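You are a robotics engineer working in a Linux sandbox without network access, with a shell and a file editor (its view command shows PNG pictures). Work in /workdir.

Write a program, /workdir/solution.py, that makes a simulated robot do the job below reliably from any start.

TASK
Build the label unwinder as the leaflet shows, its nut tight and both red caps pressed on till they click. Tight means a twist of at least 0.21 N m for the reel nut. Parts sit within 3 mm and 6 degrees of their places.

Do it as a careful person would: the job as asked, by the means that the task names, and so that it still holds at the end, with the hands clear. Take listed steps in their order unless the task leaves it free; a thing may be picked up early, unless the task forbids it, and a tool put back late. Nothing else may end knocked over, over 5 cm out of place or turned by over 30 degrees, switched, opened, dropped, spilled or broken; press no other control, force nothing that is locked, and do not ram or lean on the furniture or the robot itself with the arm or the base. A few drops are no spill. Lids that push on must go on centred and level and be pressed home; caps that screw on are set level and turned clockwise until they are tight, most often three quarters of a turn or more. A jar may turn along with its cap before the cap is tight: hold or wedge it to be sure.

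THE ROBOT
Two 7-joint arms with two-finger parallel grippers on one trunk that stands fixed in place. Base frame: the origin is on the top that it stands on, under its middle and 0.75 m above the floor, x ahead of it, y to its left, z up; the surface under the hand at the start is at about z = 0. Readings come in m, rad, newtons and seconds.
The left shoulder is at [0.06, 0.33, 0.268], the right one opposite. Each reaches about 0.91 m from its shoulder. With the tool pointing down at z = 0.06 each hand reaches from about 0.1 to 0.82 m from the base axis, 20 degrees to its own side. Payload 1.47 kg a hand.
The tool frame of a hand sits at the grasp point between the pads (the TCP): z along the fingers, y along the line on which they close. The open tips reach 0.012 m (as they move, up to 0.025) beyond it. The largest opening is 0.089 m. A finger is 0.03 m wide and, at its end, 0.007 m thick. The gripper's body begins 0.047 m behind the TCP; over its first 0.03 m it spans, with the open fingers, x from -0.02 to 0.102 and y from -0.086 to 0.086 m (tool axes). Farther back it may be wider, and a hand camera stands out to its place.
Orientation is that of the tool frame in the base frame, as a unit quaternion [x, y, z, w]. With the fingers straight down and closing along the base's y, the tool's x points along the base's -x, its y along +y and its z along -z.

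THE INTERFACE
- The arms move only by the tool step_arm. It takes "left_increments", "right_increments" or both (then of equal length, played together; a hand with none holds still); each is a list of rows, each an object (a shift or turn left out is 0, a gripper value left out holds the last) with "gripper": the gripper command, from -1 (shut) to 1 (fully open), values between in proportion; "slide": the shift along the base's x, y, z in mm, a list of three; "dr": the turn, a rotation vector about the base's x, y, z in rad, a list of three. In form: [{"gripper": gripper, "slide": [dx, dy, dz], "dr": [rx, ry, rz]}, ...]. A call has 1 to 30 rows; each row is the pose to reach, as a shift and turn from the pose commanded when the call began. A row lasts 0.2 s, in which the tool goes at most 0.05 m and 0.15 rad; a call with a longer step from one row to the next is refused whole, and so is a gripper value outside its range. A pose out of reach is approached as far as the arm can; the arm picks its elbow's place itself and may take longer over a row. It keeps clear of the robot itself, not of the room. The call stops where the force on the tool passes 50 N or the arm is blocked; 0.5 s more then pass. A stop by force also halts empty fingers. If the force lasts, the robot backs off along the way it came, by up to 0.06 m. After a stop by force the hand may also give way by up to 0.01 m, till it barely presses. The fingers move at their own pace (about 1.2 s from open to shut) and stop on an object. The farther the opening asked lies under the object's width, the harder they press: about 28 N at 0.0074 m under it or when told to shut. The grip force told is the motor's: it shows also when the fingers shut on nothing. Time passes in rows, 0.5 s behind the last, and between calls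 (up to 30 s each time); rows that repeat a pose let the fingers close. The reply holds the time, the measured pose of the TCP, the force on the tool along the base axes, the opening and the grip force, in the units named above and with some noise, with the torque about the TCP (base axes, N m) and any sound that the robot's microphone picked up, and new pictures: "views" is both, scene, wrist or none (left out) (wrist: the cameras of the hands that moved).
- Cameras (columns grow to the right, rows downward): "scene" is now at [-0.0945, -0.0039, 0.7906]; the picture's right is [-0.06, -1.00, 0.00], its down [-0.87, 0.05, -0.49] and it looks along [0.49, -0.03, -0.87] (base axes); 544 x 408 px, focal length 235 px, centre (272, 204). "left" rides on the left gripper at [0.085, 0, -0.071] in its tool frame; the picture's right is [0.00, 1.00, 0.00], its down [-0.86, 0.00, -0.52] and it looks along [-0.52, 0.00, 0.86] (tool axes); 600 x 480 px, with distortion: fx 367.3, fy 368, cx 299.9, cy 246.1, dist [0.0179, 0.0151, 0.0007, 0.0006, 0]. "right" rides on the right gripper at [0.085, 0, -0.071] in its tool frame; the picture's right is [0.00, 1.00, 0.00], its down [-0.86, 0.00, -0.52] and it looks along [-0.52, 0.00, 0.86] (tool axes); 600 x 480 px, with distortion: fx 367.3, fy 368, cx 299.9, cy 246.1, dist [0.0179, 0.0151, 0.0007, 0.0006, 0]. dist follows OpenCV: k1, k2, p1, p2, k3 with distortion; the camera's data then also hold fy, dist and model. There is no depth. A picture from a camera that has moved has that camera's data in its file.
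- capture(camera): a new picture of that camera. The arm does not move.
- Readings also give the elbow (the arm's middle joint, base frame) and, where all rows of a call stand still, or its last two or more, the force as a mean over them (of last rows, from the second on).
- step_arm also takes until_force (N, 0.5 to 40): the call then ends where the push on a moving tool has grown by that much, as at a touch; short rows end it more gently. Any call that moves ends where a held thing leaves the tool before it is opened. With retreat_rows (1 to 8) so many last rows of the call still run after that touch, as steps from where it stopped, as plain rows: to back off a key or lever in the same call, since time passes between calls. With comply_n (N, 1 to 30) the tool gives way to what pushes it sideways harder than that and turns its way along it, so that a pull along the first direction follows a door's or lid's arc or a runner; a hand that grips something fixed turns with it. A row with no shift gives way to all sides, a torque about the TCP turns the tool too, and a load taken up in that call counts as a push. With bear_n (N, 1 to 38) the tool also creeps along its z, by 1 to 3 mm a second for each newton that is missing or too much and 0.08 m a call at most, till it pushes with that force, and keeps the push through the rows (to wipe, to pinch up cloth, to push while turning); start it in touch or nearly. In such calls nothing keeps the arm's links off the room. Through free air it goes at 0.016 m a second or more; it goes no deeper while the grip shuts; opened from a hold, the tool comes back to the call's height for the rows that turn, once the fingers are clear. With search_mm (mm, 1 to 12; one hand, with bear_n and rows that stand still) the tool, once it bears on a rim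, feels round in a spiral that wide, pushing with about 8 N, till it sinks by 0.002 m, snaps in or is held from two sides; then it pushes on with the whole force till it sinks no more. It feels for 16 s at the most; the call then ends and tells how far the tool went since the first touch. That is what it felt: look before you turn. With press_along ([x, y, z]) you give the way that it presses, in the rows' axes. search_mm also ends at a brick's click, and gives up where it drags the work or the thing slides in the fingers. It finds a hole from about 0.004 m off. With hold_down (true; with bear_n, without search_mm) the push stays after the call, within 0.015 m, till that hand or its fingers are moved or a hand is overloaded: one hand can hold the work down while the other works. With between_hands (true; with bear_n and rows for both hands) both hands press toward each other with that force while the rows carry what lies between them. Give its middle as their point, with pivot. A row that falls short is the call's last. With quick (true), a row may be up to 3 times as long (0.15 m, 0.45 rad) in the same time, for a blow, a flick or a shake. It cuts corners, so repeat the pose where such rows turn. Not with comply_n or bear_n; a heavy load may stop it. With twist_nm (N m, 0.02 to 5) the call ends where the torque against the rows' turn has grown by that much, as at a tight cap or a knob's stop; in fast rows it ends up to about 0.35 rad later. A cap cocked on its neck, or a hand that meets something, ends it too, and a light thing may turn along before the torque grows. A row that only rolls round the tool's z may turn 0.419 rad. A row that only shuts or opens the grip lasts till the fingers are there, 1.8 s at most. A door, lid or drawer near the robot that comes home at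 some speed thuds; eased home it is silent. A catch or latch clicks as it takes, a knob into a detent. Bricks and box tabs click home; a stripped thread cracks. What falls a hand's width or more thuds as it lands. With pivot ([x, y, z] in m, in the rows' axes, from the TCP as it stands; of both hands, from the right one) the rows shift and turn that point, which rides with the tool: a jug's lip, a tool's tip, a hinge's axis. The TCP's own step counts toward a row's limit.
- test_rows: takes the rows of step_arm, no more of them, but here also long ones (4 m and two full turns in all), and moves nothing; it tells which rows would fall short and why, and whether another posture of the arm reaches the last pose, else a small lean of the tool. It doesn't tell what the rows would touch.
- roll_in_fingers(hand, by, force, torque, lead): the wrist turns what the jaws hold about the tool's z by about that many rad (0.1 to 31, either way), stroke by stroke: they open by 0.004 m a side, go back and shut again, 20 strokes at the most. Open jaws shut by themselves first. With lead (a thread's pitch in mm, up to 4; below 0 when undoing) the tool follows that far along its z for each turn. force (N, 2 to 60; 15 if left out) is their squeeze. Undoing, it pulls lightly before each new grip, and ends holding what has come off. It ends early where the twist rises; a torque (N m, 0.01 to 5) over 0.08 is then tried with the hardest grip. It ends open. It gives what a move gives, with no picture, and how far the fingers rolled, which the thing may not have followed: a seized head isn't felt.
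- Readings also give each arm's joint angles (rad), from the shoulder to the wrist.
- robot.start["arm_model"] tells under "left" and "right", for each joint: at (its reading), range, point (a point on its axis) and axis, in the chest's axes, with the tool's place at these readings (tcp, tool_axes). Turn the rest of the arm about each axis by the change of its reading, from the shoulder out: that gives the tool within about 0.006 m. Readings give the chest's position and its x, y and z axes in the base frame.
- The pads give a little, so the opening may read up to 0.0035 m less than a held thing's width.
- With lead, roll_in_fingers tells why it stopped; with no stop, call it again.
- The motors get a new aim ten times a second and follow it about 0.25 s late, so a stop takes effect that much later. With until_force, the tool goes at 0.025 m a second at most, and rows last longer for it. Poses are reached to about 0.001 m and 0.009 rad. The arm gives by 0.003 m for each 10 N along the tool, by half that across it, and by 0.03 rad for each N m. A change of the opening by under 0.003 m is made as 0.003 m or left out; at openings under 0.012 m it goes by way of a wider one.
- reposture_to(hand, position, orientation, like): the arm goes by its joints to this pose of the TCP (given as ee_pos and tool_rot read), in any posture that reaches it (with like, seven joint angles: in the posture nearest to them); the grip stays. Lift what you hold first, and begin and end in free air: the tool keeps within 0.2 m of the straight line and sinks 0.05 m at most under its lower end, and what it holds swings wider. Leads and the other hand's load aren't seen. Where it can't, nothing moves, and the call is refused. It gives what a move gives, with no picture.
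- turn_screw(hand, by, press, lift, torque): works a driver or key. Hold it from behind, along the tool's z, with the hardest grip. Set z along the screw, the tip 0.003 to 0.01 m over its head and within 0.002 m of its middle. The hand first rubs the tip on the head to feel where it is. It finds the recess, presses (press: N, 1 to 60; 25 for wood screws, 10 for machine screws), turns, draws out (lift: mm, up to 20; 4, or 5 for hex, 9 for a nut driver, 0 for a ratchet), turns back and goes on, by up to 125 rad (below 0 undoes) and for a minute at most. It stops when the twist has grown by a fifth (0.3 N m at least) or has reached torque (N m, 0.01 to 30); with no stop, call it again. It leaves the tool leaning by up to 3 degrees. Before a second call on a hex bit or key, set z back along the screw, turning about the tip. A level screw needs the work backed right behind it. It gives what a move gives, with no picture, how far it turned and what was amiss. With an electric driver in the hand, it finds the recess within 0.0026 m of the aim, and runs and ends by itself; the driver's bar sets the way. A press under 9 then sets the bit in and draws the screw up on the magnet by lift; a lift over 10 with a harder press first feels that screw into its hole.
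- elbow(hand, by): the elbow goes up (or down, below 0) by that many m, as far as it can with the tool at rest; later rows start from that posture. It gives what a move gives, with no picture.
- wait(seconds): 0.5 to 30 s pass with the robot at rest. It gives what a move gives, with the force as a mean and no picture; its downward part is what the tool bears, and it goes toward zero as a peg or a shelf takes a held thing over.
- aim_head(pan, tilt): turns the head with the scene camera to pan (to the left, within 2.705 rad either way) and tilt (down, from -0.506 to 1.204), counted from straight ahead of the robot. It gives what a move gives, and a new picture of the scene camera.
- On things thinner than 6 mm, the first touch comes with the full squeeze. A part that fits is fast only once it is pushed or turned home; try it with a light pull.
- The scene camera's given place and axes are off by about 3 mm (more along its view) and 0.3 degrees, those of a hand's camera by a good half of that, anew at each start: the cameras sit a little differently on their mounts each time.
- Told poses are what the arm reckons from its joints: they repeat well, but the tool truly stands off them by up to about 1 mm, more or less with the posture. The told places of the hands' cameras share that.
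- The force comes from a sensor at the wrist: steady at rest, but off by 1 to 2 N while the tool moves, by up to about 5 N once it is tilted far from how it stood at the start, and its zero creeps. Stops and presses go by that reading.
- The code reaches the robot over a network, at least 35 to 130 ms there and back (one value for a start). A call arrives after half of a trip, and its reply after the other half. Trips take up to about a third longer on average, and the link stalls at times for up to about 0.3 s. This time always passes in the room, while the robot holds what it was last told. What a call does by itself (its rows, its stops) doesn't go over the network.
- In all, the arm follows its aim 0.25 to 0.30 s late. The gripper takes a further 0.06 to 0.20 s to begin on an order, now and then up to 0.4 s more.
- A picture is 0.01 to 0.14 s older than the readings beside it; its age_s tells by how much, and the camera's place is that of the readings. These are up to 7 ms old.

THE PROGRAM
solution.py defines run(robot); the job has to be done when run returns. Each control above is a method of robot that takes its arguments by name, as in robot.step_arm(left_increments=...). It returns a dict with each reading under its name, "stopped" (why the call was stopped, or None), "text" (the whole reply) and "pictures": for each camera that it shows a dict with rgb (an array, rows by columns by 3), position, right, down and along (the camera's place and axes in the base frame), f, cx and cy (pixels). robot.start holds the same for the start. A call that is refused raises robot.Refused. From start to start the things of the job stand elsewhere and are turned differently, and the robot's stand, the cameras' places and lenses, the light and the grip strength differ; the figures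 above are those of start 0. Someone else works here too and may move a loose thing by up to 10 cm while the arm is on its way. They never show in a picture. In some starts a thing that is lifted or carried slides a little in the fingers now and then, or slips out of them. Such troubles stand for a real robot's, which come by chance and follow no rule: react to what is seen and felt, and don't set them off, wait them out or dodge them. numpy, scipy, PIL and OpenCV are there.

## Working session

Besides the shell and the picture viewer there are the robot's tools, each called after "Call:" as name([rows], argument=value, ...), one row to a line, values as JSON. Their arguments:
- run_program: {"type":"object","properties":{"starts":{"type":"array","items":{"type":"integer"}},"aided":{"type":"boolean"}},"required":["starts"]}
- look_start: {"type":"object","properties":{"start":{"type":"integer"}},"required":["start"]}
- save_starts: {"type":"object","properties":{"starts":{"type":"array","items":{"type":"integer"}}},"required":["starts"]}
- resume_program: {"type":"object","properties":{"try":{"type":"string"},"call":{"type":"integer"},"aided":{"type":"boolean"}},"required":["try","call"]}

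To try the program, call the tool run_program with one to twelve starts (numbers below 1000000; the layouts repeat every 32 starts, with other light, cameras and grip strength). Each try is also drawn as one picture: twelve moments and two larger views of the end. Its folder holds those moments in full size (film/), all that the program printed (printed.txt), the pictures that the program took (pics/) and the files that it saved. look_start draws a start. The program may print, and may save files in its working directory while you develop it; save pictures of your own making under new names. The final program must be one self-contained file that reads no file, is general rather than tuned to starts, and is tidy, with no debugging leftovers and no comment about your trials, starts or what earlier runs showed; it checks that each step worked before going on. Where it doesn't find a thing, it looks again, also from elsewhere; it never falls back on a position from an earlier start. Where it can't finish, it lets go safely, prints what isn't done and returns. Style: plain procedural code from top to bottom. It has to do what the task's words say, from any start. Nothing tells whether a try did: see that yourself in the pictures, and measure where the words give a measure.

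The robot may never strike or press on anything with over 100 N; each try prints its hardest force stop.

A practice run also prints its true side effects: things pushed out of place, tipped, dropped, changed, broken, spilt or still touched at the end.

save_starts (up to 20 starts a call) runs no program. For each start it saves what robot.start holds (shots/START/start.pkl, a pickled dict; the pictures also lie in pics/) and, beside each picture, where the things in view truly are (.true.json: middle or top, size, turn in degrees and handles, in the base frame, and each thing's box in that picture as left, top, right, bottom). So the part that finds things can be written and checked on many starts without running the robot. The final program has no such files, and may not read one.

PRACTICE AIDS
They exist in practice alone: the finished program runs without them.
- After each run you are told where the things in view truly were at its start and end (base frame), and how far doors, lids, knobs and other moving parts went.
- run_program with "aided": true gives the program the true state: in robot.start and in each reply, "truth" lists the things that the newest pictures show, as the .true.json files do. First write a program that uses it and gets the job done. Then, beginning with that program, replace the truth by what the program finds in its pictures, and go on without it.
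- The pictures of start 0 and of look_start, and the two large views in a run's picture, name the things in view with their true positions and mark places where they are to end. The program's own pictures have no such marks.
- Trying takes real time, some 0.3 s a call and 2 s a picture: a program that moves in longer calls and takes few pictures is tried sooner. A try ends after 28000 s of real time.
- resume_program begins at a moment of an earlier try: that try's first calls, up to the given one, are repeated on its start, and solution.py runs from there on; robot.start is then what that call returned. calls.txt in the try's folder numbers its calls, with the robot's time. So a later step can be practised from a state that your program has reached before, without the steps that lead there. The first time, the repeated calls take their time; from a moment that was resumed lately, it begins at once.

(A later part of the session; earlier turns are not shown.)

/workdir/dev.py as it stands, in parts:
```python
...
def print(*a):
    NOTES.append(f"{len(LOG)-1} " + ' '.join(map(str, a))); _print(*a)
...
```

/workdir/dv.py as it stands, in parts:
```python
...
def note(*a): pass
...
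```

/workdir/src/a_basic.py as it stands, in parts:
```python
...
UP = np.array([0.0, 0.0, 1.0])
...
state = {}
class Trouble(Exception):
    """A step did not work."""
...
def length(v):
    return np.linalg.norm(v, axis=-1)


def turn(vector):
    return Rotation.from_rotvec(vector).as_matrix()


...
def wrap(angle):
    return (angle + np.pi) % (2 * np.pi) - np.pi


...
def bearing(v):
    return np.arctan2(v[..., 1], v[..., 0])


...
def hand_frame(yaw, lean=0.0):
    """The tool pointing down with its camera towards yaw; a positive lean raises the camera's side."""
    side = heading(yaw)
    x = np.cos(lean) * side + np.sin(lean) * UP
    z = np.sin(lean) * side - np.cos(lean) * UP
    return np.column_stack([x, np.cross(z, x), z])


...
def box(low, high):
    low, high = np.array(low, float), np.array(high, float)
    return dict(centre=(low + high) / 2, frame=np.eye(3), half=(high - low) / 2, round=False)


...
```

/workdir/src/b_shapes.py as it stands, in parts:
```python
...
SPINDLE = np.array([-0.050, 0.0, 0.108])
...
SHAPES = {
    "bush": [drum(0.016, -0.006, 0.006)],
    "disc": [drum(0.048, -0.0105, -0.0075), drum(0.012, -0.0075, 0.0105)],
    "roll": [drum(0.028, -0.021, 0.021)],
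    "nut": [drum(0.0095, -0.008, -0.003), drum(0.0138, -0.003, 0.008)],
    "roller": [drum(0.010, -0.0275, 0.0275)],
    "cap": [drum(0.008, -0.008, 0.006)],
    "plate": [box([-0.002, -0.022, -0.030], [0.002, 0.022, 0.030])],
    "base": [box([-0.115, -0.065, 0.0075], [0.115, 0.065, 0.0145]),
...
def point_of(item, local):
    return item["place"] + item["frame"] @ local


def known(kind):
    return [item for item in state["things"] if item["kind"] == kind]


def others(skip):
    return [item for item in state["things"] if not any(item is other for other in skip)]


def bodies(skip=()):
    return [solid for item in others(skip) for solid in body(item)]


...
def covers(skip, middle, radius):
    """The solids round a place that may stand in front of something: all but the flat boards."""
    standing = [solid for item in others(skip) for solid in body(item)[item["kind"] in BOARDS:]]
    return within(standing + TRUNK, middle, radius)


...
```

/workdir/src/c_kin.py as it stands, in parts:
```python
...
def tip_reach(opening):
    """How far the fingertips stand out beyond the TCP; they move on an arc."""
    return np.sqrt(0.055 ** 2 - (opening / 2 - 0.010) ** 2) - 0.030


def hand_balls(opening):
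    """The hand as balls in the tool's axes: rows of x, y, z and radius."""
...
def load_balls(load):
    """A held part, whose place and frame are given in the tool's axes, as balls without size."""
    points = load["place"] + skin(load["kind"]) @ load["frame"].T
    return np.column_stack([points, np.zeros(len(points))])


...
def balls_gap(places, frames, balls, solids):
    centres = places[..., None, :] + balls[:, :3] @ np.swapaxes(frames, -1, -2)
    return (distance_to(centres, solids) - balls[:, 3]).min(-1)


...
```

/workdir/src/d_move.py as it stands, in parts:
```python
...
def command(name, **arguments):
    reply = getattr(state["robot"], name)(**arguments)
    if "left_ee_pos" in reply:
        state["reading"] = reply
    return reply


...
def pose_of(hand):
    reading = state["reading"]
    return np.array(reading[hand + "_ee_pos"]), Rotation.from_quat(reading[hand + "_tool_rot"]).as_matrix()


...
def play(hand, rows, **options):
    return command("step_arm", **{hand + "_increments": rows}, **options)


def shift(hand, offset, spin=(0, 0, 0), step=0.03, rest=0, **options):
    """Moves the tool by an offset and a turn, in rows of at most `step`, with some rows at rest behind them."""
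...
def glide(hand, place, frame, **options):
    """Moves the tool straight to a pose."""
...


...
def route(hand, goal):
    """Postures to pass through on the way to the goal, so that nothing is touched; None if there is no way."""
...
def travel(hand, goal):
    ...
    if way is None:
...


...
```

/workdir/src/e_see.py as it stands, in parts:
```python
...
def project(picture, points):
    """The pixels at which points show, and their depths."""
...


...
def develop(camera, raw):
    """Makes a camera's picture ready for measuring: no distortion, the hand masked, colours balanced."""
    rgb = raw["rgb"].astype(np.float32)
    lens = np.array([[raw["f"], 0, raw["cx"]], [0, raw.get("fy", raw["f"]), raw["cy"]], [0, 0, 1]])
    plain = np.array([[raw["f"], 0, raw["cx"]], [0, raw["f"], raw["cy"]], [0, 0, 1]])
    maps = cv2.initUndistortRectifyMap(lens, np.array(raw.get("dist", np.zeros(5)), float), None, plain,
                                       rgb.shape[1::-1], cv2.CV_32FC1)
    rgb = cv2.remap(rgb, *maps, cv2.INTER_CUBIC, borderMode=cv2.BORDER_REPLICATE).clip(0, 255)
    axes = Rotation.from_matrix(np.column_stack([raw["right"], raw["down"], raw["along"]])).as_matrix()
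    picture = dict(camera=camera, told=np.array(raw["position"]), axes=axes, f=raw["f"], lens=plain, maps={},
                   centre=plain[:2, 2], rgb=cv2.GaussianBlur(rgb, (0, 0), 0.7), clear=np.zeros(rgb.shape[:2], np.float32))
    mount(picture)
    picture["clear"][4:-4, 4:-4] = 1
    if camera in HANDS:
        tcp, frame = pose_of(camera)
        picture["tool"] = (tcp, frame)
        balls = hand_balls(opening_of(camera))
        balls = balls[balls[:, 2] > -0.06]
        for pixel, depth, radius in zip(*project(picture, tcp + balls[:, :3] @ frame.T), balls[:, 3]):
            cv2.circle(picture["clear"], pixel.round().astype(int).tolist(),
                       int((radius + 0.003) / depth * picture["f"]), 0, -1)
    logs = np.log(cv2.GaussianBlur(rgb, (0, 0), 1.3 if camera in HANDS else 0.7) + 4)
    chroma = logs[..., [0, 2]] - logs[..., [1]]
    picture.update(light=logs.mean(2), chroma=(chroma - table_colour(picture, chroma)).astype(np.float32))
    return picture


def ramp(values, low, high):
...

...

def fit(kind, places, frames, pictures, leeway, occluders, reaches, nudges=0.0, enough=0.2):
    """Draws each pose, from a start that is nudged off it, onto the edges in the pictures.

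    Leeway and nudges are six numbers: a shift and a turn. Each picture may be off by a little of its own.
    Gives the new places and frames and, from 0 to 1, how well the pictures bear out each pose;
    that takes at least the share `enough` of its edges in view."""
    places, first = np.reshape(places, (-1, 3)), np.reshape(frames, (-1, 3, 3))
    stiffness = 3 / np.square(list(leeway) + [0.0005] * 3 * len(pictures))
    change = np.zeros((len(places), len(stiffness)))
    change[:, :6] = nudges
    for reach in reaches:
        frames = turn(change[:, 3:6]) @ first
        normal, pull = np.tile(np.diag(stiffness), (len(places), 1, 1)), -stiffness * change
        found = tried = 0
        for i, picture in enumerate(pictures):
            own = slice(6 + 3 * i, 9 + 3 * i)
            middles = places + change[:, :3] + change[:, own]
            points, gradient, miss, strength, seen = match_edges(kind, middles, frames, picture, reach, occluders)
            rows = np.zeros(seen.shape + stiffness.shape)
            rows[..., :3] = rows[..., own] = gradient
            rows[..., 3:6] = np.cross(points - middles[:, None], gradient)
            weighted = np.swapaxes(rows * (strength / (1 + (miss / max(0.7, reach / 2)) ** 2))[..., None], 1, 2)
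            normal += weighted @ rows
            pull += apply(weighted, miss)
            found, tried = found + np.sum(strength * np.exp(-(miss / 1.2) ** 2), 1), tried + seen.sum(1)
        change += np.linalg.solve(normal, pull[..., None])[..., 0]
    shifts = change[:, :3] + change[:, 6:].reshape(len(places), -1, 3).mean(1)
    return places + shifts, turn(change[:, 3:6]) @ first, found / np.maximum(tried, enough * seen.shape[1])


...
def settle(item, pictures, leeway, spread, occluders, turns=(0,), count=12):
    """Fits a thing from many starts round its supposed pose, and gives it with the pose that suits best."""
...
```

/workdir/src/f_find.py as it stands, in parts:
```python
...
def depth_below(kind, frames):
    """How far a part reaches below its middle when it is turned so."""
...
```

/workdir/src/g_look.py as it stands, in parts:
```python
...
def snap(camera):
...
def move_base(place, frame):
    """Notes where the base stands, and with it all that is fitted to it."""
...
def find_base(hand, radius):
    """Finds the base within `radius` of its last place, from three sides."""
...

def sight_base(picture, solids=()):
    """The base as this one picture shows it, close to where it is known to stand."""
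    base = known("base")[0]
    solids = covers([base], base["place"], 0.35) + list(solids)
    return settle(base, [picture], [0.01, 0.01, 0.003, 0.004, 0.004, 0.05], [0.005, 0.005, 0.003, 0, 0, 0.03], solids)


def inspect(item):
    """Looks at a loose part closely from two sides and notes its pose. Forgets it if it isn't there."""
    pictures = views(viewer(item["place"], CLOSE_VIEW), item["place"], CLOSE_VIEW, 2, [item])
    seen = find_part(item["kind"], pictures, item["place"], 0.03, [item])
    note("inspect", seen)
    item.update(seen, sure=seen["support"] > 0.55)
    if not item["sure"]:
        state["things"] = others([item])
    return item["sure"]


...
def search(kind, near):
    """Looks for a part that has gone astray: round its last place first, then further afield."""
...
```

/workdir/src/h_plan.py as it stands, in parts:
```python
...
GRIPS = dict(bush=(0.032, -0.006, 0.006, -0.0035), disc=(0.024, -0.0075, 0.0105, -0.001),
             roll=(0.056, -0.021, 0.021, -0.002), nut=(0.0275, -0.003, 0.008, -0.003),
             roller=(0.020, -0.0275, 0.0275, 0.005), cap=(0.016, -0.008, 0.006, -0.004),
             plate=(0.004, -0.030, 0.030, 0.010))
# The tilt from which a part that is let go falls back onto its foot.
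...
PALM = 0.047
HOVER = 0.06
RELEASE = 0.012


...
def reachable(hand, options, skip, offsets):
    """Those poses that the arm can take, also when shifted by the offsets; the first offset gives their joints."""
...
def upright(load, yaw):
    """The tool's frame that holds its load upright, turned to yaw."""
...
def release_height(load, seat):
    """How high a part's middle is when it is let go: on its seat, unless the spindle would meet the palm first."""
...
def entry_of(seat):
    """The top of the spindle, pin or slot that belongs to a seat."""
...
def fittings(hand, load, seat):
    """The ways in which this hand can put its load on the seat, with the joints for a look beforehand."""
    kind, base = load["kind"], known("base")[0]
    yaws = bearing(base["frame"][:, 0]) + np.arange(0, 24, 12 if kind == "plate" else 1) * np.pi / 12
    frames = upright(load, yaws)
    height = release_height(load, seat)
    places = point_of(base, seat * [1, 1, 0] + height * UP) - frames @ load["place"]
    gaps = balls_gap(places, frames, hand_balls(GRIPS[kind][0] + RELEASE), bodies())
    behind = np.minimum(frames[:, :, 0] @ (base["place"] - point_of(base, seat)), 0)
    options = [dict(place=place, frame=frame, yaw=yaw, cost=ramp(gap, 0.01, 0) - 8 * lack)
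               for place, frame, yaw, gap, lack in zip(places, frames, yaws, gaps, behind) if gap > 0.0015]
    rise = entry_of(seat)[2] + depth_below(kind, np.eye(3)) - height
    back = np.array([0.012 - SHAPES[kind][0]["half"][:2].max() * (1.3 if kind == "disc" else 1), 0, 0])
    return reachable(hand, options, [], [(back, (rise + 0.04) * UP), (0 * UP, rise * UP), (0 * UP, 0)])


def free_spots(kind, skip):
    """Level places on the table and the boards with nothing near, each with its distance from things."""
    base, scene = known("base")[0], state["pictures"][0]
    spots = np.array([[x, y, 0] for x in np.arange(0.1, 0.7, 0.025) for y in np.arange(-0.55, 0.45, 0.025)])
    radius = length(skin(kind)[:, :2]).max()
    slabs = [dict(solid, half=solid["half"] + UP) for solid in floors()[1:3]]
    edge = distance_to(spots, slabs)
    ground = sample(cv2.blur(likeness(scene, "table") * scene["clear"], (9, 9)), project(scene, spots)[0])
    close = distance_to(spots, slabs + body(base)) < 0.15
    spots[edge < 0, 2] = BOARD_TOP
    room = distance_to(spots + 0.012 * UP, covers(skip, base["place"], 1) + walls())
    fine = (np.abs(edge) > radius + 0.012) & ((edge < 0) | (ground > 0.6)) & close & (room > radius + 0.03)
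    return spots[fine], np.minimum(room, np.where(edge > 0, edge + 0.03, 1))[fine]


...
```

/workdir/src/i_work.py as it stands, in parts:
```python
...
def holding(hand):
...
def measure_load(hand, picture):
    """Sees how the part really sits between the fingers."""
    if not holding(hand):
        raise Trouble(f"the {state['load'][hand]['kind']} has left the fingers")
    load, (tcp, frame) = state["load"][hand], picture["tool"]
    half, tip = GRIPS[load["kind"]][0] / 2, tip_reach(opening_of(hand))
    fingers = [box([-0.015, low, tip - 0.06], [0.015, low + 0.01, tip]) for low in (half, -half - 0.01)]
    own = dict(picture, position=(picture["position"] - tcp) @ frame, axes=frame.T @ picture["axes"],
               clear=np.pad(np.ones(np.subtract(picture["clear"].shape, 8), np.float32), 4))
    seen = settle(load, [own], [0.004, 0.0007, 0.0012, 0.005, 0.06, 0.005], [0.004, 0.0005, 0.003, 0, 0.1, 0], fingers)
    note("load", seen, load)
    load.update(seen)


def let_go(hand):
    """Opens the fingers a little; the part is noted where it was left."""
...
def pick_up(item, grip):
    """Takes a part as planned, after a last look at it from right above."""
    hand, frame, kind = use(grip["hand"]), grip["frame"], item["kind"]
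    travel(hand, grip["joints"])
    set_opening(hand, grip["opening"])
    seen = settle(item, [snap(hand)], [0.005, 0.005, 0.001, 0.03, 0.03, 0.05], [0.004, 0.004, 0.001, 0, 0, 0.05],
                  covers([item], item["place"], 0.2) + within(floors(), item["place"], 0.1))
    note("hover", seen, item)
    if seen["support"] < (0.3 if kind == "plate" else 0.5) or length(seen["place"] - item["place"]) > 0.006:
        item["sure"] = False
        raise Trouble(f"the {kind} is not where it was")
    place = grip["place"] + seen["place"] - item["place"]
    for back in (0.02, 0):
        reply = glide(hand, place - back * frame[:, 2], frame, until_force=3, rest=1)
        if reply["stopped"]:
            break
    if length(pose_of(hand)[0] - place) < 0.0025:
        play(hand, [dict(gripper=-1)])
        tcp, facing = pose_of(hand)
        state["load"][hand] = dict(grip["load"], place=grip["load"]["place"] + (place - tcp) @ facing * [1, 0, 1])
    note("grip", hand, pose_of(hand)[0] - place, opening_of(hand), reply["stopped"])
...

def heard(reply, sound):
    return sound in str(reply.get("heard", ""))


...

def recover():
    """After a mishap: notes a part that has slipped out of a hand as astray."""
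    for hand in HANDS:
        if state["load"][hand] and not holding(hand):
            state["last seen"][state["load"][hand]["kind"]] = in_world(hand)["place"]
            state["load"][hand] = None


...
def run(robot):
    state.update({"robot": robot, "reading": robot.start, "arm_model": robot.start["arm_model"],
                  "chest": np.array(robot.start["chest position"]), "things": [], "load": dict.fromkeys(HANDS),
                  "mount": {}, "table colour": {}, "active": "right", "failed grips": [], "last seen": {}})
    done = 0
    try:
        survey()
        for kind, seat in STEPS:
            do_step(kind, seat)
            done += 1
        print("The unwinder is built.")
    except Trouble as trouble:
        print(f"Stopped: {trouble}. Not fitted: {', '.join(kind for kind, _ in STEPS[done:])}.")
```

View /workdir/a.png

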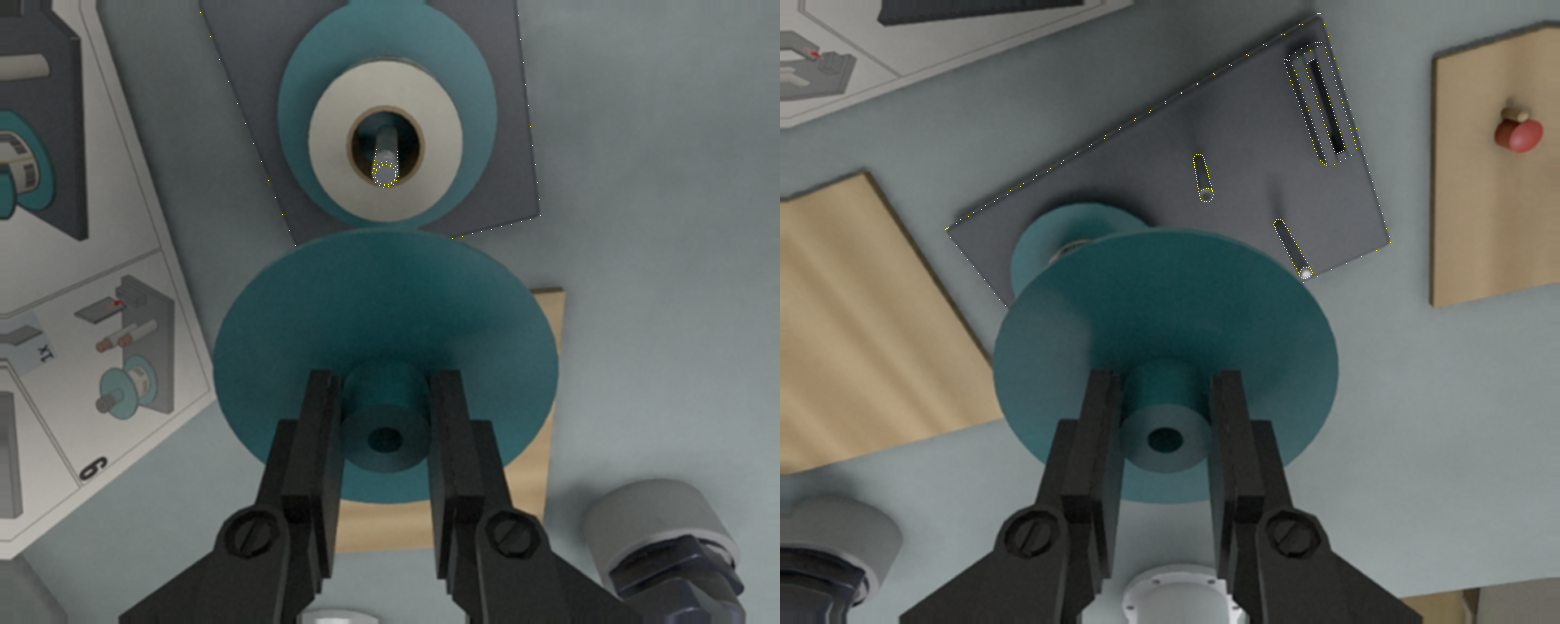

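```bash
cd /workdir && python3 - <<'E'
def sub(p,old,new):
    s=open(p).read(); assert s.count(old)==1,(p,old,s.count(old)); open(p,'w').write(s.replace(old,new))
def between(p,a,b,new):
    s=open(p).read(); i=s.index(a); j=s.index(b,i) if b else len(s); open(p,'w').write(s[:i]+new+s[j:])
# clicks
sub('src/d_move.py','''        state["reading"] = reply
    return reply''','''        state["reading"] = reply
    state["clicks"] += any(sound in str(reply.get("heard")) for sound in ("snap", "click"))
    return reply''')
# load mask
sub('src/e_see.py','''                       int((radius + 0.003) / depth * picture["f"]), 0, -1)
''','''                       int((radius + 0.003) / depth * picture["f"]), 0, -1)
        if state["load"][camera]:
            pixels = project(picture, tcp + load_balls(state["load"][camera])[:, :3] @ frame.T)[0]
            hull = cv2.convexHull(pixels.round().astype(np.int32))
            cv2.fillConvexPoly(picture["clear"], hull, 0)
            cv2.polylines(picture["clear"], [hull], True, 0, 16)
''')
sub('src/e_see.py','nudges=0.0, enough=0.2)','nudges=0.0, enough=0.14)')
between('src/g_look.py','def sight_base','def inspect','''def sight_base(picture):
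    """The base as this one picture shows it, close to where it is known to stand."""
    base = known("base")[0]
    return settle(base, [picture], [0.01, 0.01, 0.003, 0.006, 0.006, 0.05], [0.005, 0.005, 0.003, 0, 0, 0.03],
                  covers([base], base["place"], 0.35))


''')
sub('src/b_shapes.py','''    "plate": [box([-0.002, -0.022, -0.030], [0.002, 0.022, 0.030])],''','''    "plate": [box([-0.0017, -0.0217, -0.030], [0.0017, 0.0217, 0.0297])],''')
# fittings
between('src/h_plan.py','    gaps = balls_gap(places, frames, hand_balls(GRIPS[kind][0] + RELEASE), bodies())','def free_spots','''    swings = np.linspace(-1, 1, 5) if kind == "nut" else [0]
    gaps = np.min([balls_gap(places, turn(swing * UP) @ frames, hand_balls(GRIPS[kind][0] + RELEASE), bodies())
                   for swing in swings], 0)
    towards = frames[:, :, 0] @ (base["place"] - point_of(base, seat))
    costs = ramp(gaps, 0.01, 0) - 8 * np.minimum(towards, 0) + 0.4 * (frames[:, :, 0] @ base["frame"][:, 0]) ** 4
    options = [dict(place=place, frame=frame, yaw=yaw, cost=cost)
               for place, frame, yaw, cost, gap in zip(places, frames, yaws, costs, gaps) if gap > 0.0015]
    bottom, entry = height - depth_below(kind, np.eye(3)), entry_of(seat)[2]
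    back = np.array([0.012 - SHAPES[kind][0]["half"][:2].max() * (1.3 if kind == "disc" else 1), 0, 0])
    look = max(entry + 0.04, OVER_ALL) - bottom
    return reachable(hand, options, [], [(back, look * UP), (0 * UP, (entry - bottom) * UP), (0 * UP, 0)])


''')
sub('src/h_plan.py','HOVER = 0.06\n','HOVER = 0.06\nOVER_ALL = 0.12\n')
sub('src/h_plan.py','plate=(0.004, -0.030, 0.030, 0.010))','plate=(0.004, -0.030, 0.030, 0.006))')
p='src/i_work.py'
sub(p,'''    seen = settle(load, [own], [0.004, 0.0007, 0.0012, 0.005, 0.06, 0.005], [0.004, 0.0005, 0.003, 0, 0.1, 0], fingers)
''','''    swivel = 0.01 if load["kind"] == "plate" else 0.04
    seen = settle(load, [own], [0.004, 0.001, 0.001, 0.005, swivel, 0.005], [0.004, 0.0005, 0.003, 0, 0.1, 0], fingers)
''')
sub(p,'[0.005, 0.005, 0.001, 0.03, 0.03, 0.05], [0.004, 0.004, 0.001, 0, 0, 0.05]','[0.005, 0.005, 0.0003, 0.01, 0.01, 0.05], [0.004, 0.004, 0, 0, 0, 0.05]')
sub(p,'''    place = grip["place"] + seen["place"] - item["place"]
''','''    place = grip["place"] + (seen["place"] - item["place"]) * [1, 1, 0]
''')
between(p,'def heard(reply','def recover','''# Offsets along the tool's x and y at which a part is tried in turn when it does not go on at once.
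TRIALS = 0.001 * np.array(sorted(([x + y % 2 / 2, 0.8 * y, 0] for x in range(-4, 4) for y in range(-2, 3)),
                                 key=lambda offset: np.hypot(offset[0], 1.7 * offset[1])))


def line_up(hand, seat):
    """Finds, by one picture of both, the pose in which the held part just meets its spindle, pin or slot."""
    load = state["load"][hand]
    plan = next((plan for plan in fittings(hand, load, seat) if route(hand, plan["joints"])), None)
    if plan is None:
        raise Trouble(f"the {hand} hand cannot bring the {load['kind']} to its place")
    travel(hand, plan["joints"])
    picture = snap(hand)
    measure_load(hand, picture)
    base = sight_base(picture)
    note("base", base, known("base")[0])
    if base["support"] < 0.45:
        find_base(hand, 0.14)
        raise Trouble("the base is not where it was")
    frame = upright(load, plan["yaw"] + wrap(bearing(base["frame"][:, 0]) - bearing(known("base")[0]["frame"][:, 0])))
    move_base(base["place"], base["frame"])
    return point_of(base, entry_of(seat)) + depth_below(load["kind"], np.eye(3)) * UP - frame @ load["place"], frame


def lower(hand, aim, frame):
    """Lowers the tool slowly to the aim or till it meets something. Gives the height that is left."""
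    left = pose_of(hand)[0][2] - aim[2]
    for short in np.append(np.arange(left - 0.027, 0.002, -0.027), 0):
        if glide(hand, aim + short * UP, frame, until_force=3.5, step=0.001)["stopped"]:
            break
    return pose_of(hand)[0][2] - aim[2]


def feel_in(hand, entry, frame):
    """Tries the held part on its post or slot, at the seen place and round it, till it sinks in."""
    glide(hand, entry + 0.015 * UP, frame)
    for trial, offset in enumerate(TRIALS):
        aim = entry + frame @ offset
        glide(hand, aim + 0.002 * UP, frame, until_force=6, step=0.003)
        sunk = 0.0055 - lower(hand, aim - 0.0055 * UP, frame)
        note("tap", offset, (pose_of(hand)[0] - entry) @ frame)
        if sunk > 0.0038:
            return True
        if trial == 0:
            # The camera looks at a slant, so an error in height goes with one along the tool's x.
            entry = entry - sunk * (UP + 0.6 * frame[:, 0])
    return False


def slide_on(hand, seat):
    """Lowers the held part onto its spindle or pin or into the slot, as far as the hand can go with it."""
    entry, frame = line_up(hand, seat)
    load = state["load"][hand]
    end = entry[2] - entry_of(seat)[2] - depth_below(load["kind"], np.eye(3)) + release_height(load, seat)
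    for attempt in range(8 * feel_in(hand, entry, frame)):
        aim = pose_of(hand)[0] * [1, 1, 0] + (end - 0.001) * UP
        left = lower(hand, aim, frame) - 0.001
        note("left", left, pose_of(hand)[0] - entry, state["reading"][hand + "_force"])
        if left < 0.0025 and holding(hand):
            return
        if attempt % 2:
            shift(hand, 0.0015 * UP + 0.6 * frame @ TRIALS[attempt // 2 + 1])
        else:
            play(hand, [{}] * 3, bear_n=5, comply_n=1, press_along=[0, 0, -1])
    shift(hand, (entry[2] + 0.015 - pose_of(hand)[0][2]) * UP, step=0.004)
    raise Trouble(f"the {load['kind']} did not go on")


def withdraw(hand):
    shift(hand, (0.165 - pose_of(hand)[0][2]) * UP, step=0.02, rest=1)


def confirm(hand, item, seat):
    """Checks by a picture from above that the part has come to its seat."""
    picture = snap(hand)
    state["things"] = others([item])
    base = known("base")[0]
    item.update(place=point_of(base, seat), frame=base["frame"])
    solids = covers([], item["place"], 0.2)
    state["things"].append(item)
    base = sight_base(picture)
    seen = settle(dict(item, place=point_of(base, seat)), [picture], [0.001, 0.001, 0.004, 0.03, 0.03, 0.03],
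                  [0.001, 0.001, 0.004, 0, 0, 0], solids)
    miss = (seen["place"] - base["place"]) @ base["frame"] - seat
    note("confirm", seen["support"], base["support"], miss)
    if seen["support"] < 0.3 or length(miss) > 0.003:
        item["sure"] = False
        raise Trouble(f"the {item['kind']} is not on its seat")
    item["seat"] = seat
    move_base(base["place"], base["frame"])


def tighten(hand, nut):
    """Screws the nut down from the start of the thread until the twist is well above what tight asks for."""
    tcp, frame = pose_of(hand)
    middle = (nut["place"] + point_of(known("base")[0], SPINDLE)) / 2
    glide(hand, np.append(middle[:2], tcp[2]), hand_frame(bearing(frame[:, 0])), until_force=3, step=0.002)
    for turns in (3, 3, 2, 1):
        reply = command("roll_in_fingers", hand=hand, by=2 * np.pi * turns, force=20, torque=0.32, lead=1.25)
        note("roll", pose_of(hand)[0] - tcp, reply["fingers rolled"], reply["stopped"], reply.get("heard"))
        if reply["stopped"]:
            break
    if "torque asked" not in str(reply["stopped"]):
        raise Trouble("the nut does not get tight")


def press_cap(hand, cap, clicks):
    """Presses the cap home with the shut fingertips, harder and harder until there is a further click."""
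    shift(hand, (cap["place"][2] + 0.013 + tip_reach(0) - pose_of(hand)[0][2]) * UP, step=0.01)
    play(hand, [dict(gripper=-1)])
    glide(hand, cap["place"] + (0.012 + tip_reach(0)) * UP, pose_of(hand)[1])
    shift(hand, -0.01 * UP, until_force=3, step=0.001)
    for force in (15, 26, 38, 38):
        if state["clicks"] == clicks:
            play(hand, [{}] * 8, bear_n=force)
            note("press", force, pose_of(hand)[0], state["reading"].get(hand + "_mean force"))
    shift(hand, 0.015 * UP, step=0.005)
    if state["clicks"] == clicks:
        print("no click")


def fit_part(hand, kind, seat):
    """Puts the held part in its place and makes it fast."""
    clicks = state["clicks"]
    slide_on(hand, seat + dict(nut=0.007, cap=0.002).get(kind, 0) * UP)
    item = let_go(hand)
    if kind == "nut":
        tighten(hand, item)
    if kind == "cap":
        press_cap(hand, item, clicks)
    withdraw(hand)
    confirm(hand, item, seat)


''')
sub(p,'"last seen": {}})','"last seen": {},\n                  "clicks": 0})')
E
./build.sh; cat > sm.py <<'E'
# short summary of runs
import sys,glob,re
for d in sorted(glob.glob(f'/workdir/runs/{sys.argv[1]}*')):
    out=[];cur=''
    for l in open(d+'/notes.txt'):
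        w=l.split()
        if len(w)<2: continue
        t=w[1]
        if t=='plan':
            m=re.search(r'(left|right) (True|False) (\S+)',l); cur+=f" |{w[0]} {w[2]}:{m[1][0]}"+('' if m[2]=='True' else f'*{float(m[3]):.0f}')
        elif t=='tap': cur+='.'
        elif t=='left': cur+='v'
        elif t=='press': cur+='p'
        elif t=='confirm': cur+=f"c{float(w[2]):.1f}"
        elif t in('Trying','Stopped:','no') or 'Error' in l or t=='HEARD' and 'snap' not in l: cur+=f" <{l.strip().replace('Trying again: ','')[:70]}>"
        elif w[0]=='real': cur+=' '+l.strip()
    print(d.split('/')[-1],cur)
E
```

```text
1592 solution.py
```

Call:
run_program(starts=[17,10,41,2,3,4])

```text
start 17: the program ran to its end; ended at 790 s after 396 calls; force stops 0; side effects: none; picture: runs/018_start17/film.png
truly, at the start (base frame, m): unwinder base middle [0.279, -0.063, 0.054], turned -49.0 degrees; reel disc middle [0.382, 0.27, 0.019], turned -94.0 degrees; reel disc middle [0.373, 0.15, 0.019], turned -94.0 degrees; pickup label roll middle [0.285, 0.277, 0.029], turned -94.0 degrees; brass bush middle [0.198, 0.165, 0.006], turned -53.0 degrees; guide roller middle [0.283, -0.315, 0.036], turned 82.0 degrees; guide roller middle [0.366, -0.285, 0.036], turned 177.0 degrees; peel plate middle [0.359, -0.364, 0.038], turned -91.0 degrees; reel nut middle [0.291, -0.227, 0.016], turned -94.0 degrees; pin cap middle [0.348, -0.39, 0.016], turned -156.0 degrees; unwinder leaflet middle [0.558, -0.033, 0.133], turned -88.0 degrees; guide board middle [0.32, -0.303, 0.012], turned -91.0 degrees; reel board middle [0.338, 0.213, 0.004], turned -94.0 degrees
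truly, at the end (base frame, m): unwinder base middle [0.279, -0.062, 0.054], turned -49.0 degrees; reel disc middle [0.247, -0.024, 0.083], turned -9.0 degrees; reel disc middle [0.246, -0.025, 0.038], turned -69.0 degrees; pickup label roll middle [0.246, -0.024, 0.052], turned -39.0 degrees; guide roller middle [0.301, -0.122, 0.044], turned 78.0 degrees; guide roller middle [0.326, -0.069, 0.044], turned 153.0 degrees; peel plate middle [0.366, -0.12, 0.046], turned -50.0 degrees; reel nut middle [0.246, -0.024, 0.102], turned -119.0 degrees; pin cap middle [0.301, -0.122, 0.08], turned -43.0 degrees; pin cap middle [0.326, -0.068, 0.08], turned 20.0 degrees; unwinder leaflet middle [0.558, -0.033, 0.133], turned -88.0 degrees; guide board middle [0.32, -0.303, 0.012], turned -92.0 degrees; reel board middle [0.338, 0.213, 0.004], turned -94.0 degrees
Trying again: the plate did not go on.
The unwinder is built.

start 10: the program ran to its end; ended at 689 s after 345 calls; force stops 0; side effects: none; picture: runs/018_start10/film.png
truly, at the start (base frame, m): unwinder base middle [0.409, -0.114, 0.054], turned -32.0 degrees; reel disc middle [0.167, 0.145, 0.019], turned 53.0 degrees; reel disc middle [0.272, 0.052, 0.019], turned -42.0 degrees; pickup label roll middle [0.117, 0.059, 0.029], turned -42.0 degrees; brass bush middle [0.163, -0.021, 0.014], turned -2.0 degrees; guide roller middle [0.593, -0.4, 0.036], turned 84.0 degrees; guide roller middle [0.528, -0.338, 0.036], turned 158.0 degrees; peel plate middle [0.637, -0.315, 0.038], turned -45.0 degrees; reel nut middle [0.557, -0.294, 0.016], turned -154.0 degrees; pin cap middle [0.68, -0.328, 0.008], turned -160.0 degrees; pin cap middle [0.55, -0.244, 0.016], turned 127.0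 degrees; guide board middle [0.566, -0.301, 0.012], turned -45.0 degrees; unwinder leaflet middle [0.551, 0.042, 0.133], turned -44.0 degrees; reel board middle [0.2, 0.062, 0.004], turned -42.0 degrees
truly, at the end (base frame, m): unwinder base middle [0.408, -0.114, 0.054], turned -32.0 degrees; reel disc middle [0.366, -0.087, 0.083], turned -25.0 degrees; reel disc middle [0.366, -0.088, 0.038], turned -90.0 degrees; pickup label roll middle [0.367, -0.088, 0.052], turned -45.0 degrees; guide roller middle [0.454, -0.105, 0.044], turned 111.0 degrees; guide roller middle [0.447, -0.164, 0.044], turned 155.0 degrees; peel plate middle [0.508, -0.144, 0.046], turned -32.0 degrees; reel nut middle [0.366, -0.087, 0.102], turned -145.0 degrees; pin cap middle [0.455, -0.106, 0.08], turned 132.0 degrees; pin cap middle [0.447, -0.165, 0.08], turned 101.0 degrees; unwinder leaflet middle [0.551, 0.042, 0.133], turned -44.0 degrees; guide board middle [0.566, -0.301, 0.012], turned -45.0 degrees; right window handle middle [0.562, 0.265, 0.527], turned to 0.0 degrees (shut 0.0, open 90.0); reel board middle [0.2, 0.062, 0.004], turned -42.0 degrees
truly, parts that move: right window handle turns from 0 (shut) to 90 (open) degrees: 0 at the start, 0 to 0 on the way, 0 at the end
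Trying again: the nut has left the fingers.
Trying again: the cap did not go on.
The unwinder is built.

start 41: the program ran to its end; ended at 753 s after 355 calls; force stops 0; side effects: none; picture: runs/018_start41/film.png
truly, at the start (base frame, m): unwinder base middle [0.332, -0.106, 0.054], turned -146.0 degrees; reel disc middle [0.106, 0.175, 0.019], turned 133.0 degrees; reel disc middle [0.222, 0.084, 0.019], turned -38.0 degrees; pickup label roll middle [0.067, 0.081, 0.029], turned -38.0 degrees; brass bush middle [0.128, 0.004, 0.014], turned -25.0 degrees; guide roller middle [0.417, -0.221, 0.036], turned -104.0 degrees; guide roller middle [0.572, -0.216, 0.036], turned -76.0 degrees; peel plate middle [0.583, -0.258, 0.038], turned -43.0 degrees; reel nut middle [0.514, -0.196, 0.016], turned -25.0 degrees; pin cap middle [0.487, -0.232, 0.016], turned -8.0 degrees; pin cap middle [0.594, -0.286, 0.016], turned -149.0 degrees; unwinder leaflet middle [0.472, 0.107, 0.133], turned -46.0 degrees; guide board middle [0.512, -0.246, 0.012], turned -43.0 degrees
truly, at the end (base frame, m): unwinder base middle [0.332, -0.106, 0.054], turned -146.0 degrees; reel disc middle [0.373, -0.078, 0.083], turned 48.0 degrees; reel disc middle [0.373, -0.077, 0.038], turned -92.0 degrees; pickup label roll middle [0.373, -0.077, 0.052], turned -154.0 degrees; guide roller middle [0.27, -0.121, 0.044], turned -83.0 degrees; guide roller middle [0.321, -0.152, 0.044], turned 81.0 degrees; peel plate middle [0.583, -0.258, 0.038], turned -43.0 degrees; reel nut middle [0.373, -0.078, 0.102], turned -20.0 degrees; pin cap middle [0.487, -0.232, 0.016], turned -8.0 degrees; pin cap middle [0.594, -0.286, 0.016], turned -149.0 degrees; guide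 board middle [0.512, -0.246, 0.012], turned -43.0 degrees; unwinder leaflet middle [0.472, 0.107, 0.133], turned -46.0 degrees; reel board middle [0.15, 0.09, 0.004], turned -38.0 degrees
truly, parts that move: right window handle turns from 0 (shut) to 90 (open) degrees: 0 at the start, 0 to 0 on the way, 0 at the end
Trying again: the bush did not go on.
Trying again: the disc did not go on.
Trying again: the base is not to be found.
Trying again: the base is not to be found.
Trying again: the base is not to be found.
Trying again: the base is not to be found.
Trying again: the base is not to be found.
Trying again: the base is not to be found.
Stopped: the cap could not be fitted. Not fitted: cap, cap, plate.

start 2: the program crashed; ended at 763 s after 351 calls; force stops 0; side effects: none; picture: runs/018_start2/film.png
truly, at the start (base frame, m): unwinder base middle [0.264, -0.073, 0.054], turned -149.0 degrees; reel disc middle [0.143, 0.202, 0.019], turned -42.0 degrees; reel disc middle [0.231, 0.121, 0.019], turned -42.0 degrees; pickup label roll middle [0.076, 0.13, 0.029], turned -42.0 degrees; brass bush middle [0.129, 0.084, 0.014], turned 100.0 degrees; guide roller middle [0.468, -0.136, 0.009], turned -142.0 degrees; guide roller middle [0.384, -0.299, 0.009], turned -59.0 degrees; peel plate middle [0.563, -0.29, 0.038], turned -53.0 degrees; reel nut middle [0.511, -0.224, 0.016], turned -8.0 degrees; pin cap middle [0.473, -0.331, 0.016], turned 52.0 degrees; pin cap middle [0.511, -0.279, 0.016], turned 165.0 degrees; unwinder leaflet middle [0.536, 0.054, 0.133], turned -55.0 degrees; guide board middle [0.495, -0.266, 0.012], turned -53.0 degrees; right window handle middle [0.575, 0.294, 0.527], turned to 0.0 degrees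 (shut 0.0, open 90.0)
truly, at the end (base frame, m): unwinder base middle [0.264, -0.073, 0.054], turned -149.0 degrees; reel disc middle [0.307, -0.048, 0.083], turned -86.0 degrees; reel disc middle [0.307, -0.047, 0.038], turned -56.0 degrees; pickup label roll middle [0.306, -0.047, 0.052], turned -131.0 degrees; guide roller middle [0.25, -0.119, 0.044], turned -97.0 degrees; guide roller middle [0.201, -0.085, 0.044], turned -36.0 degrees; peel plate middle [0.351, -0.3, 0.03], turned -90.0 degrees; reel nut middle [0.307, -0.047, 0.102], turned -26.0 degrees; pin cap middle [0.201, -0.085, 0.08], turned 129.0 degrees; pin cap middle [0.251, -0.119, 0.08], turned -29.0 degrees; guide board middle [0.495, -0.266, 0.012], turned -53.0 degrees; unwinder leaflet middle [0.536, 0.054, 0.133], turned -55.0 degrees
truly, parts that move: right window handle turns from 0 (shut) to 90 (open) degrees: 0 at the start, 0 to 0 on the way, 0 at the end
Trying again: the roll did not go on.
Traceback (most recent call last):
  File "solution.py", line 1588, in run
    try: _run(Spy(robot))
         ~~~~^^^^^^^^^^^^
  File "solution.py", line 1546, in run
    do_step(kind, seat)
    ~~~~~~~^^^^^^^^^^^^
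  File "solution.py", line 1528, in do_step
    hand = next((hand for hand in HANDS if state["load"][hand]), None) or take(kind, seat)
                                                                          ~~~~^^^^^^^^^^^^
  File "solution.py", line 1355, in take
    if not item["sure"] and not inspect(item):
                                ~~~~~~~^^^^^^
  File "solution.py", line 981, in inspect
    seen = find_part(item["kind"], pictures, item["place"], 0.03, [item])
  File "solution.py", line 846, in find_part
    alike = [item for item in others(skip) if MATERIALS.get(item["kind"]) == MATERIALS[kind] or item["kind"] == "leaflet"]
                                                                             ~~~~~~~~~^^^^^^
KeyError: 'plate'

start 3: the program ran to its end; ended at 1267 s after 785 calls; force stops 0; side effects: un cap0 is still touched; picture: runs/018_start3/film.png
truly, at the start (base frame, m): unwinder base middle [0.316, -0.15, 0.054], turned 89.0 degrees; reel disc middle [0.15, 0.144, 0.019], turned -50.0 degrees; reel disc middle [0.228, 0.052, 0.019], turned -50.0 degrees; pickup label roll middle [0.075, 0.08, 0.029], turned -50.0 degrees; brass bush middle [0.121, -0.04, 0.012], turned 178.0 degrees; guide roller middle [0.528, -0.326, 0.036], turned -123.0 degrees; guide roller middle [0.502, -0.208, 0.028], turned 42.0 degrees; peel plate middle [0.556, -0.344, 0.038], turned -50.0 degrees; reel nut middle [0.475, -0.336, 0.016], turned -129.0 degrees; pin cap middle [0.433, -0.293, 0.016], turned -51.0 degrees; pin cap middle [0.571, -0.383, 0.008], turned 97.0 degrees; unwinder leaflet middle [0.492, 0.023, 0.133], turned -47.0 degrees; right window handle middle [0.532, 0.24, 0.527], turned to 0.0 degrees (shut 0.0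, open 90.0); guide board middle [0.487, -0.324, 0.012], turned -50.0 degrees
truly, at the end (base frame, m): unwinder base middle [0.316, -0.15, 0.054], turned 89.0 degrees; reel disc middle [0.316, -0.199, 0.083], turned -51.0 degrees; reel disc middle [0.316, -0.199, 0.038], turned -109.0 degrees; pickup label roll middle [0.316, -0.2, 0.052], turned -96.0 degrees; guide roller middle [0.285, -0.115, 0.044], turned -76.0 degrees; guide roller middle [0.339, -0.091, 0.044], turned 11.0 degrees; reel nut middle [0.316, -0.2, 0.102], turned -148.0 degrees; pin cap middle [0.282, -0.117, 0.104], turned 171.0 degrees; pin cap middle [0.339, -0.09, 0.08], turned 111.0 degrees; unwinder leaflet middle [0.492, 0.023, 0.133], turned -47.0 degrees; reel board middle [0.158, 0.072, 0.004], turned -50.0 degrees; guide board middle [0.487, -0.324, 0.012], turned -50.0 degrees; right window handle middle [0.532, 0.24, 0.527], turned to 0.0 degrees (shut 0.0, open 90.0)
truly, parts that move: right window handle turns from 0 (shut) to 90 (open) degrees: 0 at the start, 0 to 0 on the way, 0 at the end
Trying again: the bush did not go on.
Trying again: the right arm did not get through: stopped (right hand): the held thing left the tool; the commanded pose is now the measured one.
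Trying again: the cap did not go on.
Trying again: the cap did not go on.
Trying again: the cap did not go on.
Trying again: the cap did not go on.
Trying again: the cap did not go on.
Trying again: the cap did not go on.
Stopped: the cap could not be fitted. Not fitted: cap, plate.

start 4: the program ran to its end; ended at 623 s after 283 calls; force stops 0; side effects: none; picture: runs/018_start4/film.png
truly, at the start (base frame, m): unwinder base middle [0.299, -0.033, 0.054], turned -174.0 degrees; reel disc middle [0.315, 0.412, 0.019], turned 136.0 degrees; reel disc middle [0.346, 0.238, 0.019], turned -81.0 degrees; pickup label roll middle [0.237, 0.277, 0.029], turned -79.0 degrees; brass bush middle [0.209, 0.202, 0.012], turned 92.0 degrees; guide roller middle [0.453, -0.131, 0.036], turned -100.0 degrees; guide roller middle [0.475, -0.225, 0.036], turned -176.0 degrees; peel plate middle [0.461, -0.269, 0.038], turned -77.0 degrees; reel nut middle [0.313, -0.139, 0.012], turned 83.0 degrees; pin cap middle [0.325, -0.23, 0.008], turned -37.0 degrees; pin cap middle [0.408, -0.179, 0.016], turned 137.0 degrees; unwinder leaflet middle [0.578, 0.078, 0.133], turned -74.0 degrees; guide board middle [0.409, -0.22, 0.012], turned -77.0 degrees; reel board middle [0.297, 0.291, 0.004], turned -81.0 degrees
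truly, at the end (base frame, m): unwinder base middle [0.3, -0.033, 0.054], turned -174.0 degrees; reel disc middle [0.349, -0.028, 0.083], turned 142.0 degrees; reel disc middle [0.349, -0.027, 0.038], turned -150.0 degrees; pickup label roll middle [0.349, -0.027, 0.052], turned -88.0 degrees; guide roller middle [0.237, -0.018, 0.044], turned -47.0 degrees; guide roller middle [0.268, -0.069, 0.044], turned -124.0 degrees; peel plate middle [0.203, -0.071, 0.046], turned 5.0 degrees; reel nut middle [0.349, -0.028, 0.102], turned 176.0 degrees; pin cap middle [0.268, -0.068, 0.08], turned -91.0 degrees; pin cap middle [0.238, -0.017, 0.08], turned 177.0 degrees; guide board middle [0.409, -0.22, 0.012], turned -77.0 degrees; unwinder leaflet middle [0.578, 0.078, 0.133], turned -74.0 degrees; reel board middle [0.297, 0.291, 0.004], turned -81.0 degrees
The unwinder is built.
```

```bash
cd /workdir; python3 sm.py 018
```

```text
018_start10  |18 bush:r.vvvc0.9 |42 disc:r.vvc0.7 |65 roll:r.vc0.8 |85 disc:r.vvc0.7 |105 nut:r <114 the nut has left the fingers.> |129 nut:r.vc0.7 |153 roller:r.vc0.9 |173 roller:r.vc1.0 |193 cap:r.vpc0.9 |217 cap:r........................................ <311 the cap did not go on.>.vppc0.9 |327 plate:r.vc0.8 real 1485s cpu 29s
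018_start17  |17 bush:r.vc0.9 |37 disc:r.vc0.8 |57 roll:r.vvc0.9 |79 disc:r.vc0.8 |98 nut:l..vc0.7 |129 roller:l.vc0.9 |149 roller:l.vc0.9 |177 cap:r..........vpc0.9 |223 cap:r*-110 |244 cap:l*75 |264 cap:l..vpc0.9 |290 plate:r........................................ <385 the plate did not go on.>..vc0.7 real 1615s cpu 35s
018_start2  |32 bush:r.vc0.9 |54 disc:r.vc0.8 |83 roll:r.vvvvvvvv <118 the roll did not go on.>.vvvc0.8 |133 disc:r.vc0.7 |152 nut:r..vc0.8 |176 roller:r*55 |197 roller:r.....vvc0.8 |229 roller:r*65 |250 roller:l.vc0.9 |270 cap:r.....vppc0.9 |305 cap:r..vppc0.9 |332 plate:r*0 <KeyError: 'plate'> real 1450s cpu 47s
018_start3  |29 bush:l*20 |47 bush:l.vvvvvvvv <78 the bush did not go on.>.vc0.9 |89 disc:l.vc0.9 |114 roll:r.vc0.8 |136 disc:r.vc0.7 |155 nut:r...vc0.8 |181 roller:r.vc0.9 |201 roller:r.....vc0.9 |229 cap:r <240 the right arm did not get through: stopped (right hand): the held > |240 cap:r..vppc0.9 |272 cap:r........................................ <365 the cap did not go on.>........................................ <449 the cap did not go on.>........................................ <533 the cap did not go on.>........................................ <617 the cap did not go on.>........................................ <701 the cap did not go on.>........................................ <785 the cap did not go on.> <785 Stopped: the cap could not be fitted. Not fitted: cap, plate.> real 2878s cpu 36s
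018_start4  |28 bush:r.vc0.9 |50 disc:r.vvc0.8 |77 roll:r.vc0.8 |99 disc:l.vc0.8 |124 nut:l*-35 |142 nut:l..vc0.8 |166 roller:l...vvc0.9 |191 roller:l.vvc0.9 |212 cap:l..vppc0.9 |239 cap:l.vppc0.9 |264 plate:r.vc0.8 real 1241s cpu 33s
018_start41  |18 bush:r.vvvvvvvv <49 the bush did not go on.>.vvvvvc0.9 |68 disc:r.vvvvvvvv <99 the disc did not go on.>.vc0.7 |110 roll:r.vvvvvc0.8 |138 disc:r.vvvvvc0.7 |164 nut:r.....vc0.7 |194 roller:r....vvvvc0.8 |224 roller:r...vvc0.9 <268 the base is not to be found.> <285 the base is not to be found.> <303 the base is not to be found.> <320 the base is not to be found.> <338 the base is not to be found.> <355 the base is not to be found.> <355 Stopped: the cap could not be fitted. Not fitted: cap, cap, plate.> real 1424s cpu 64s
```

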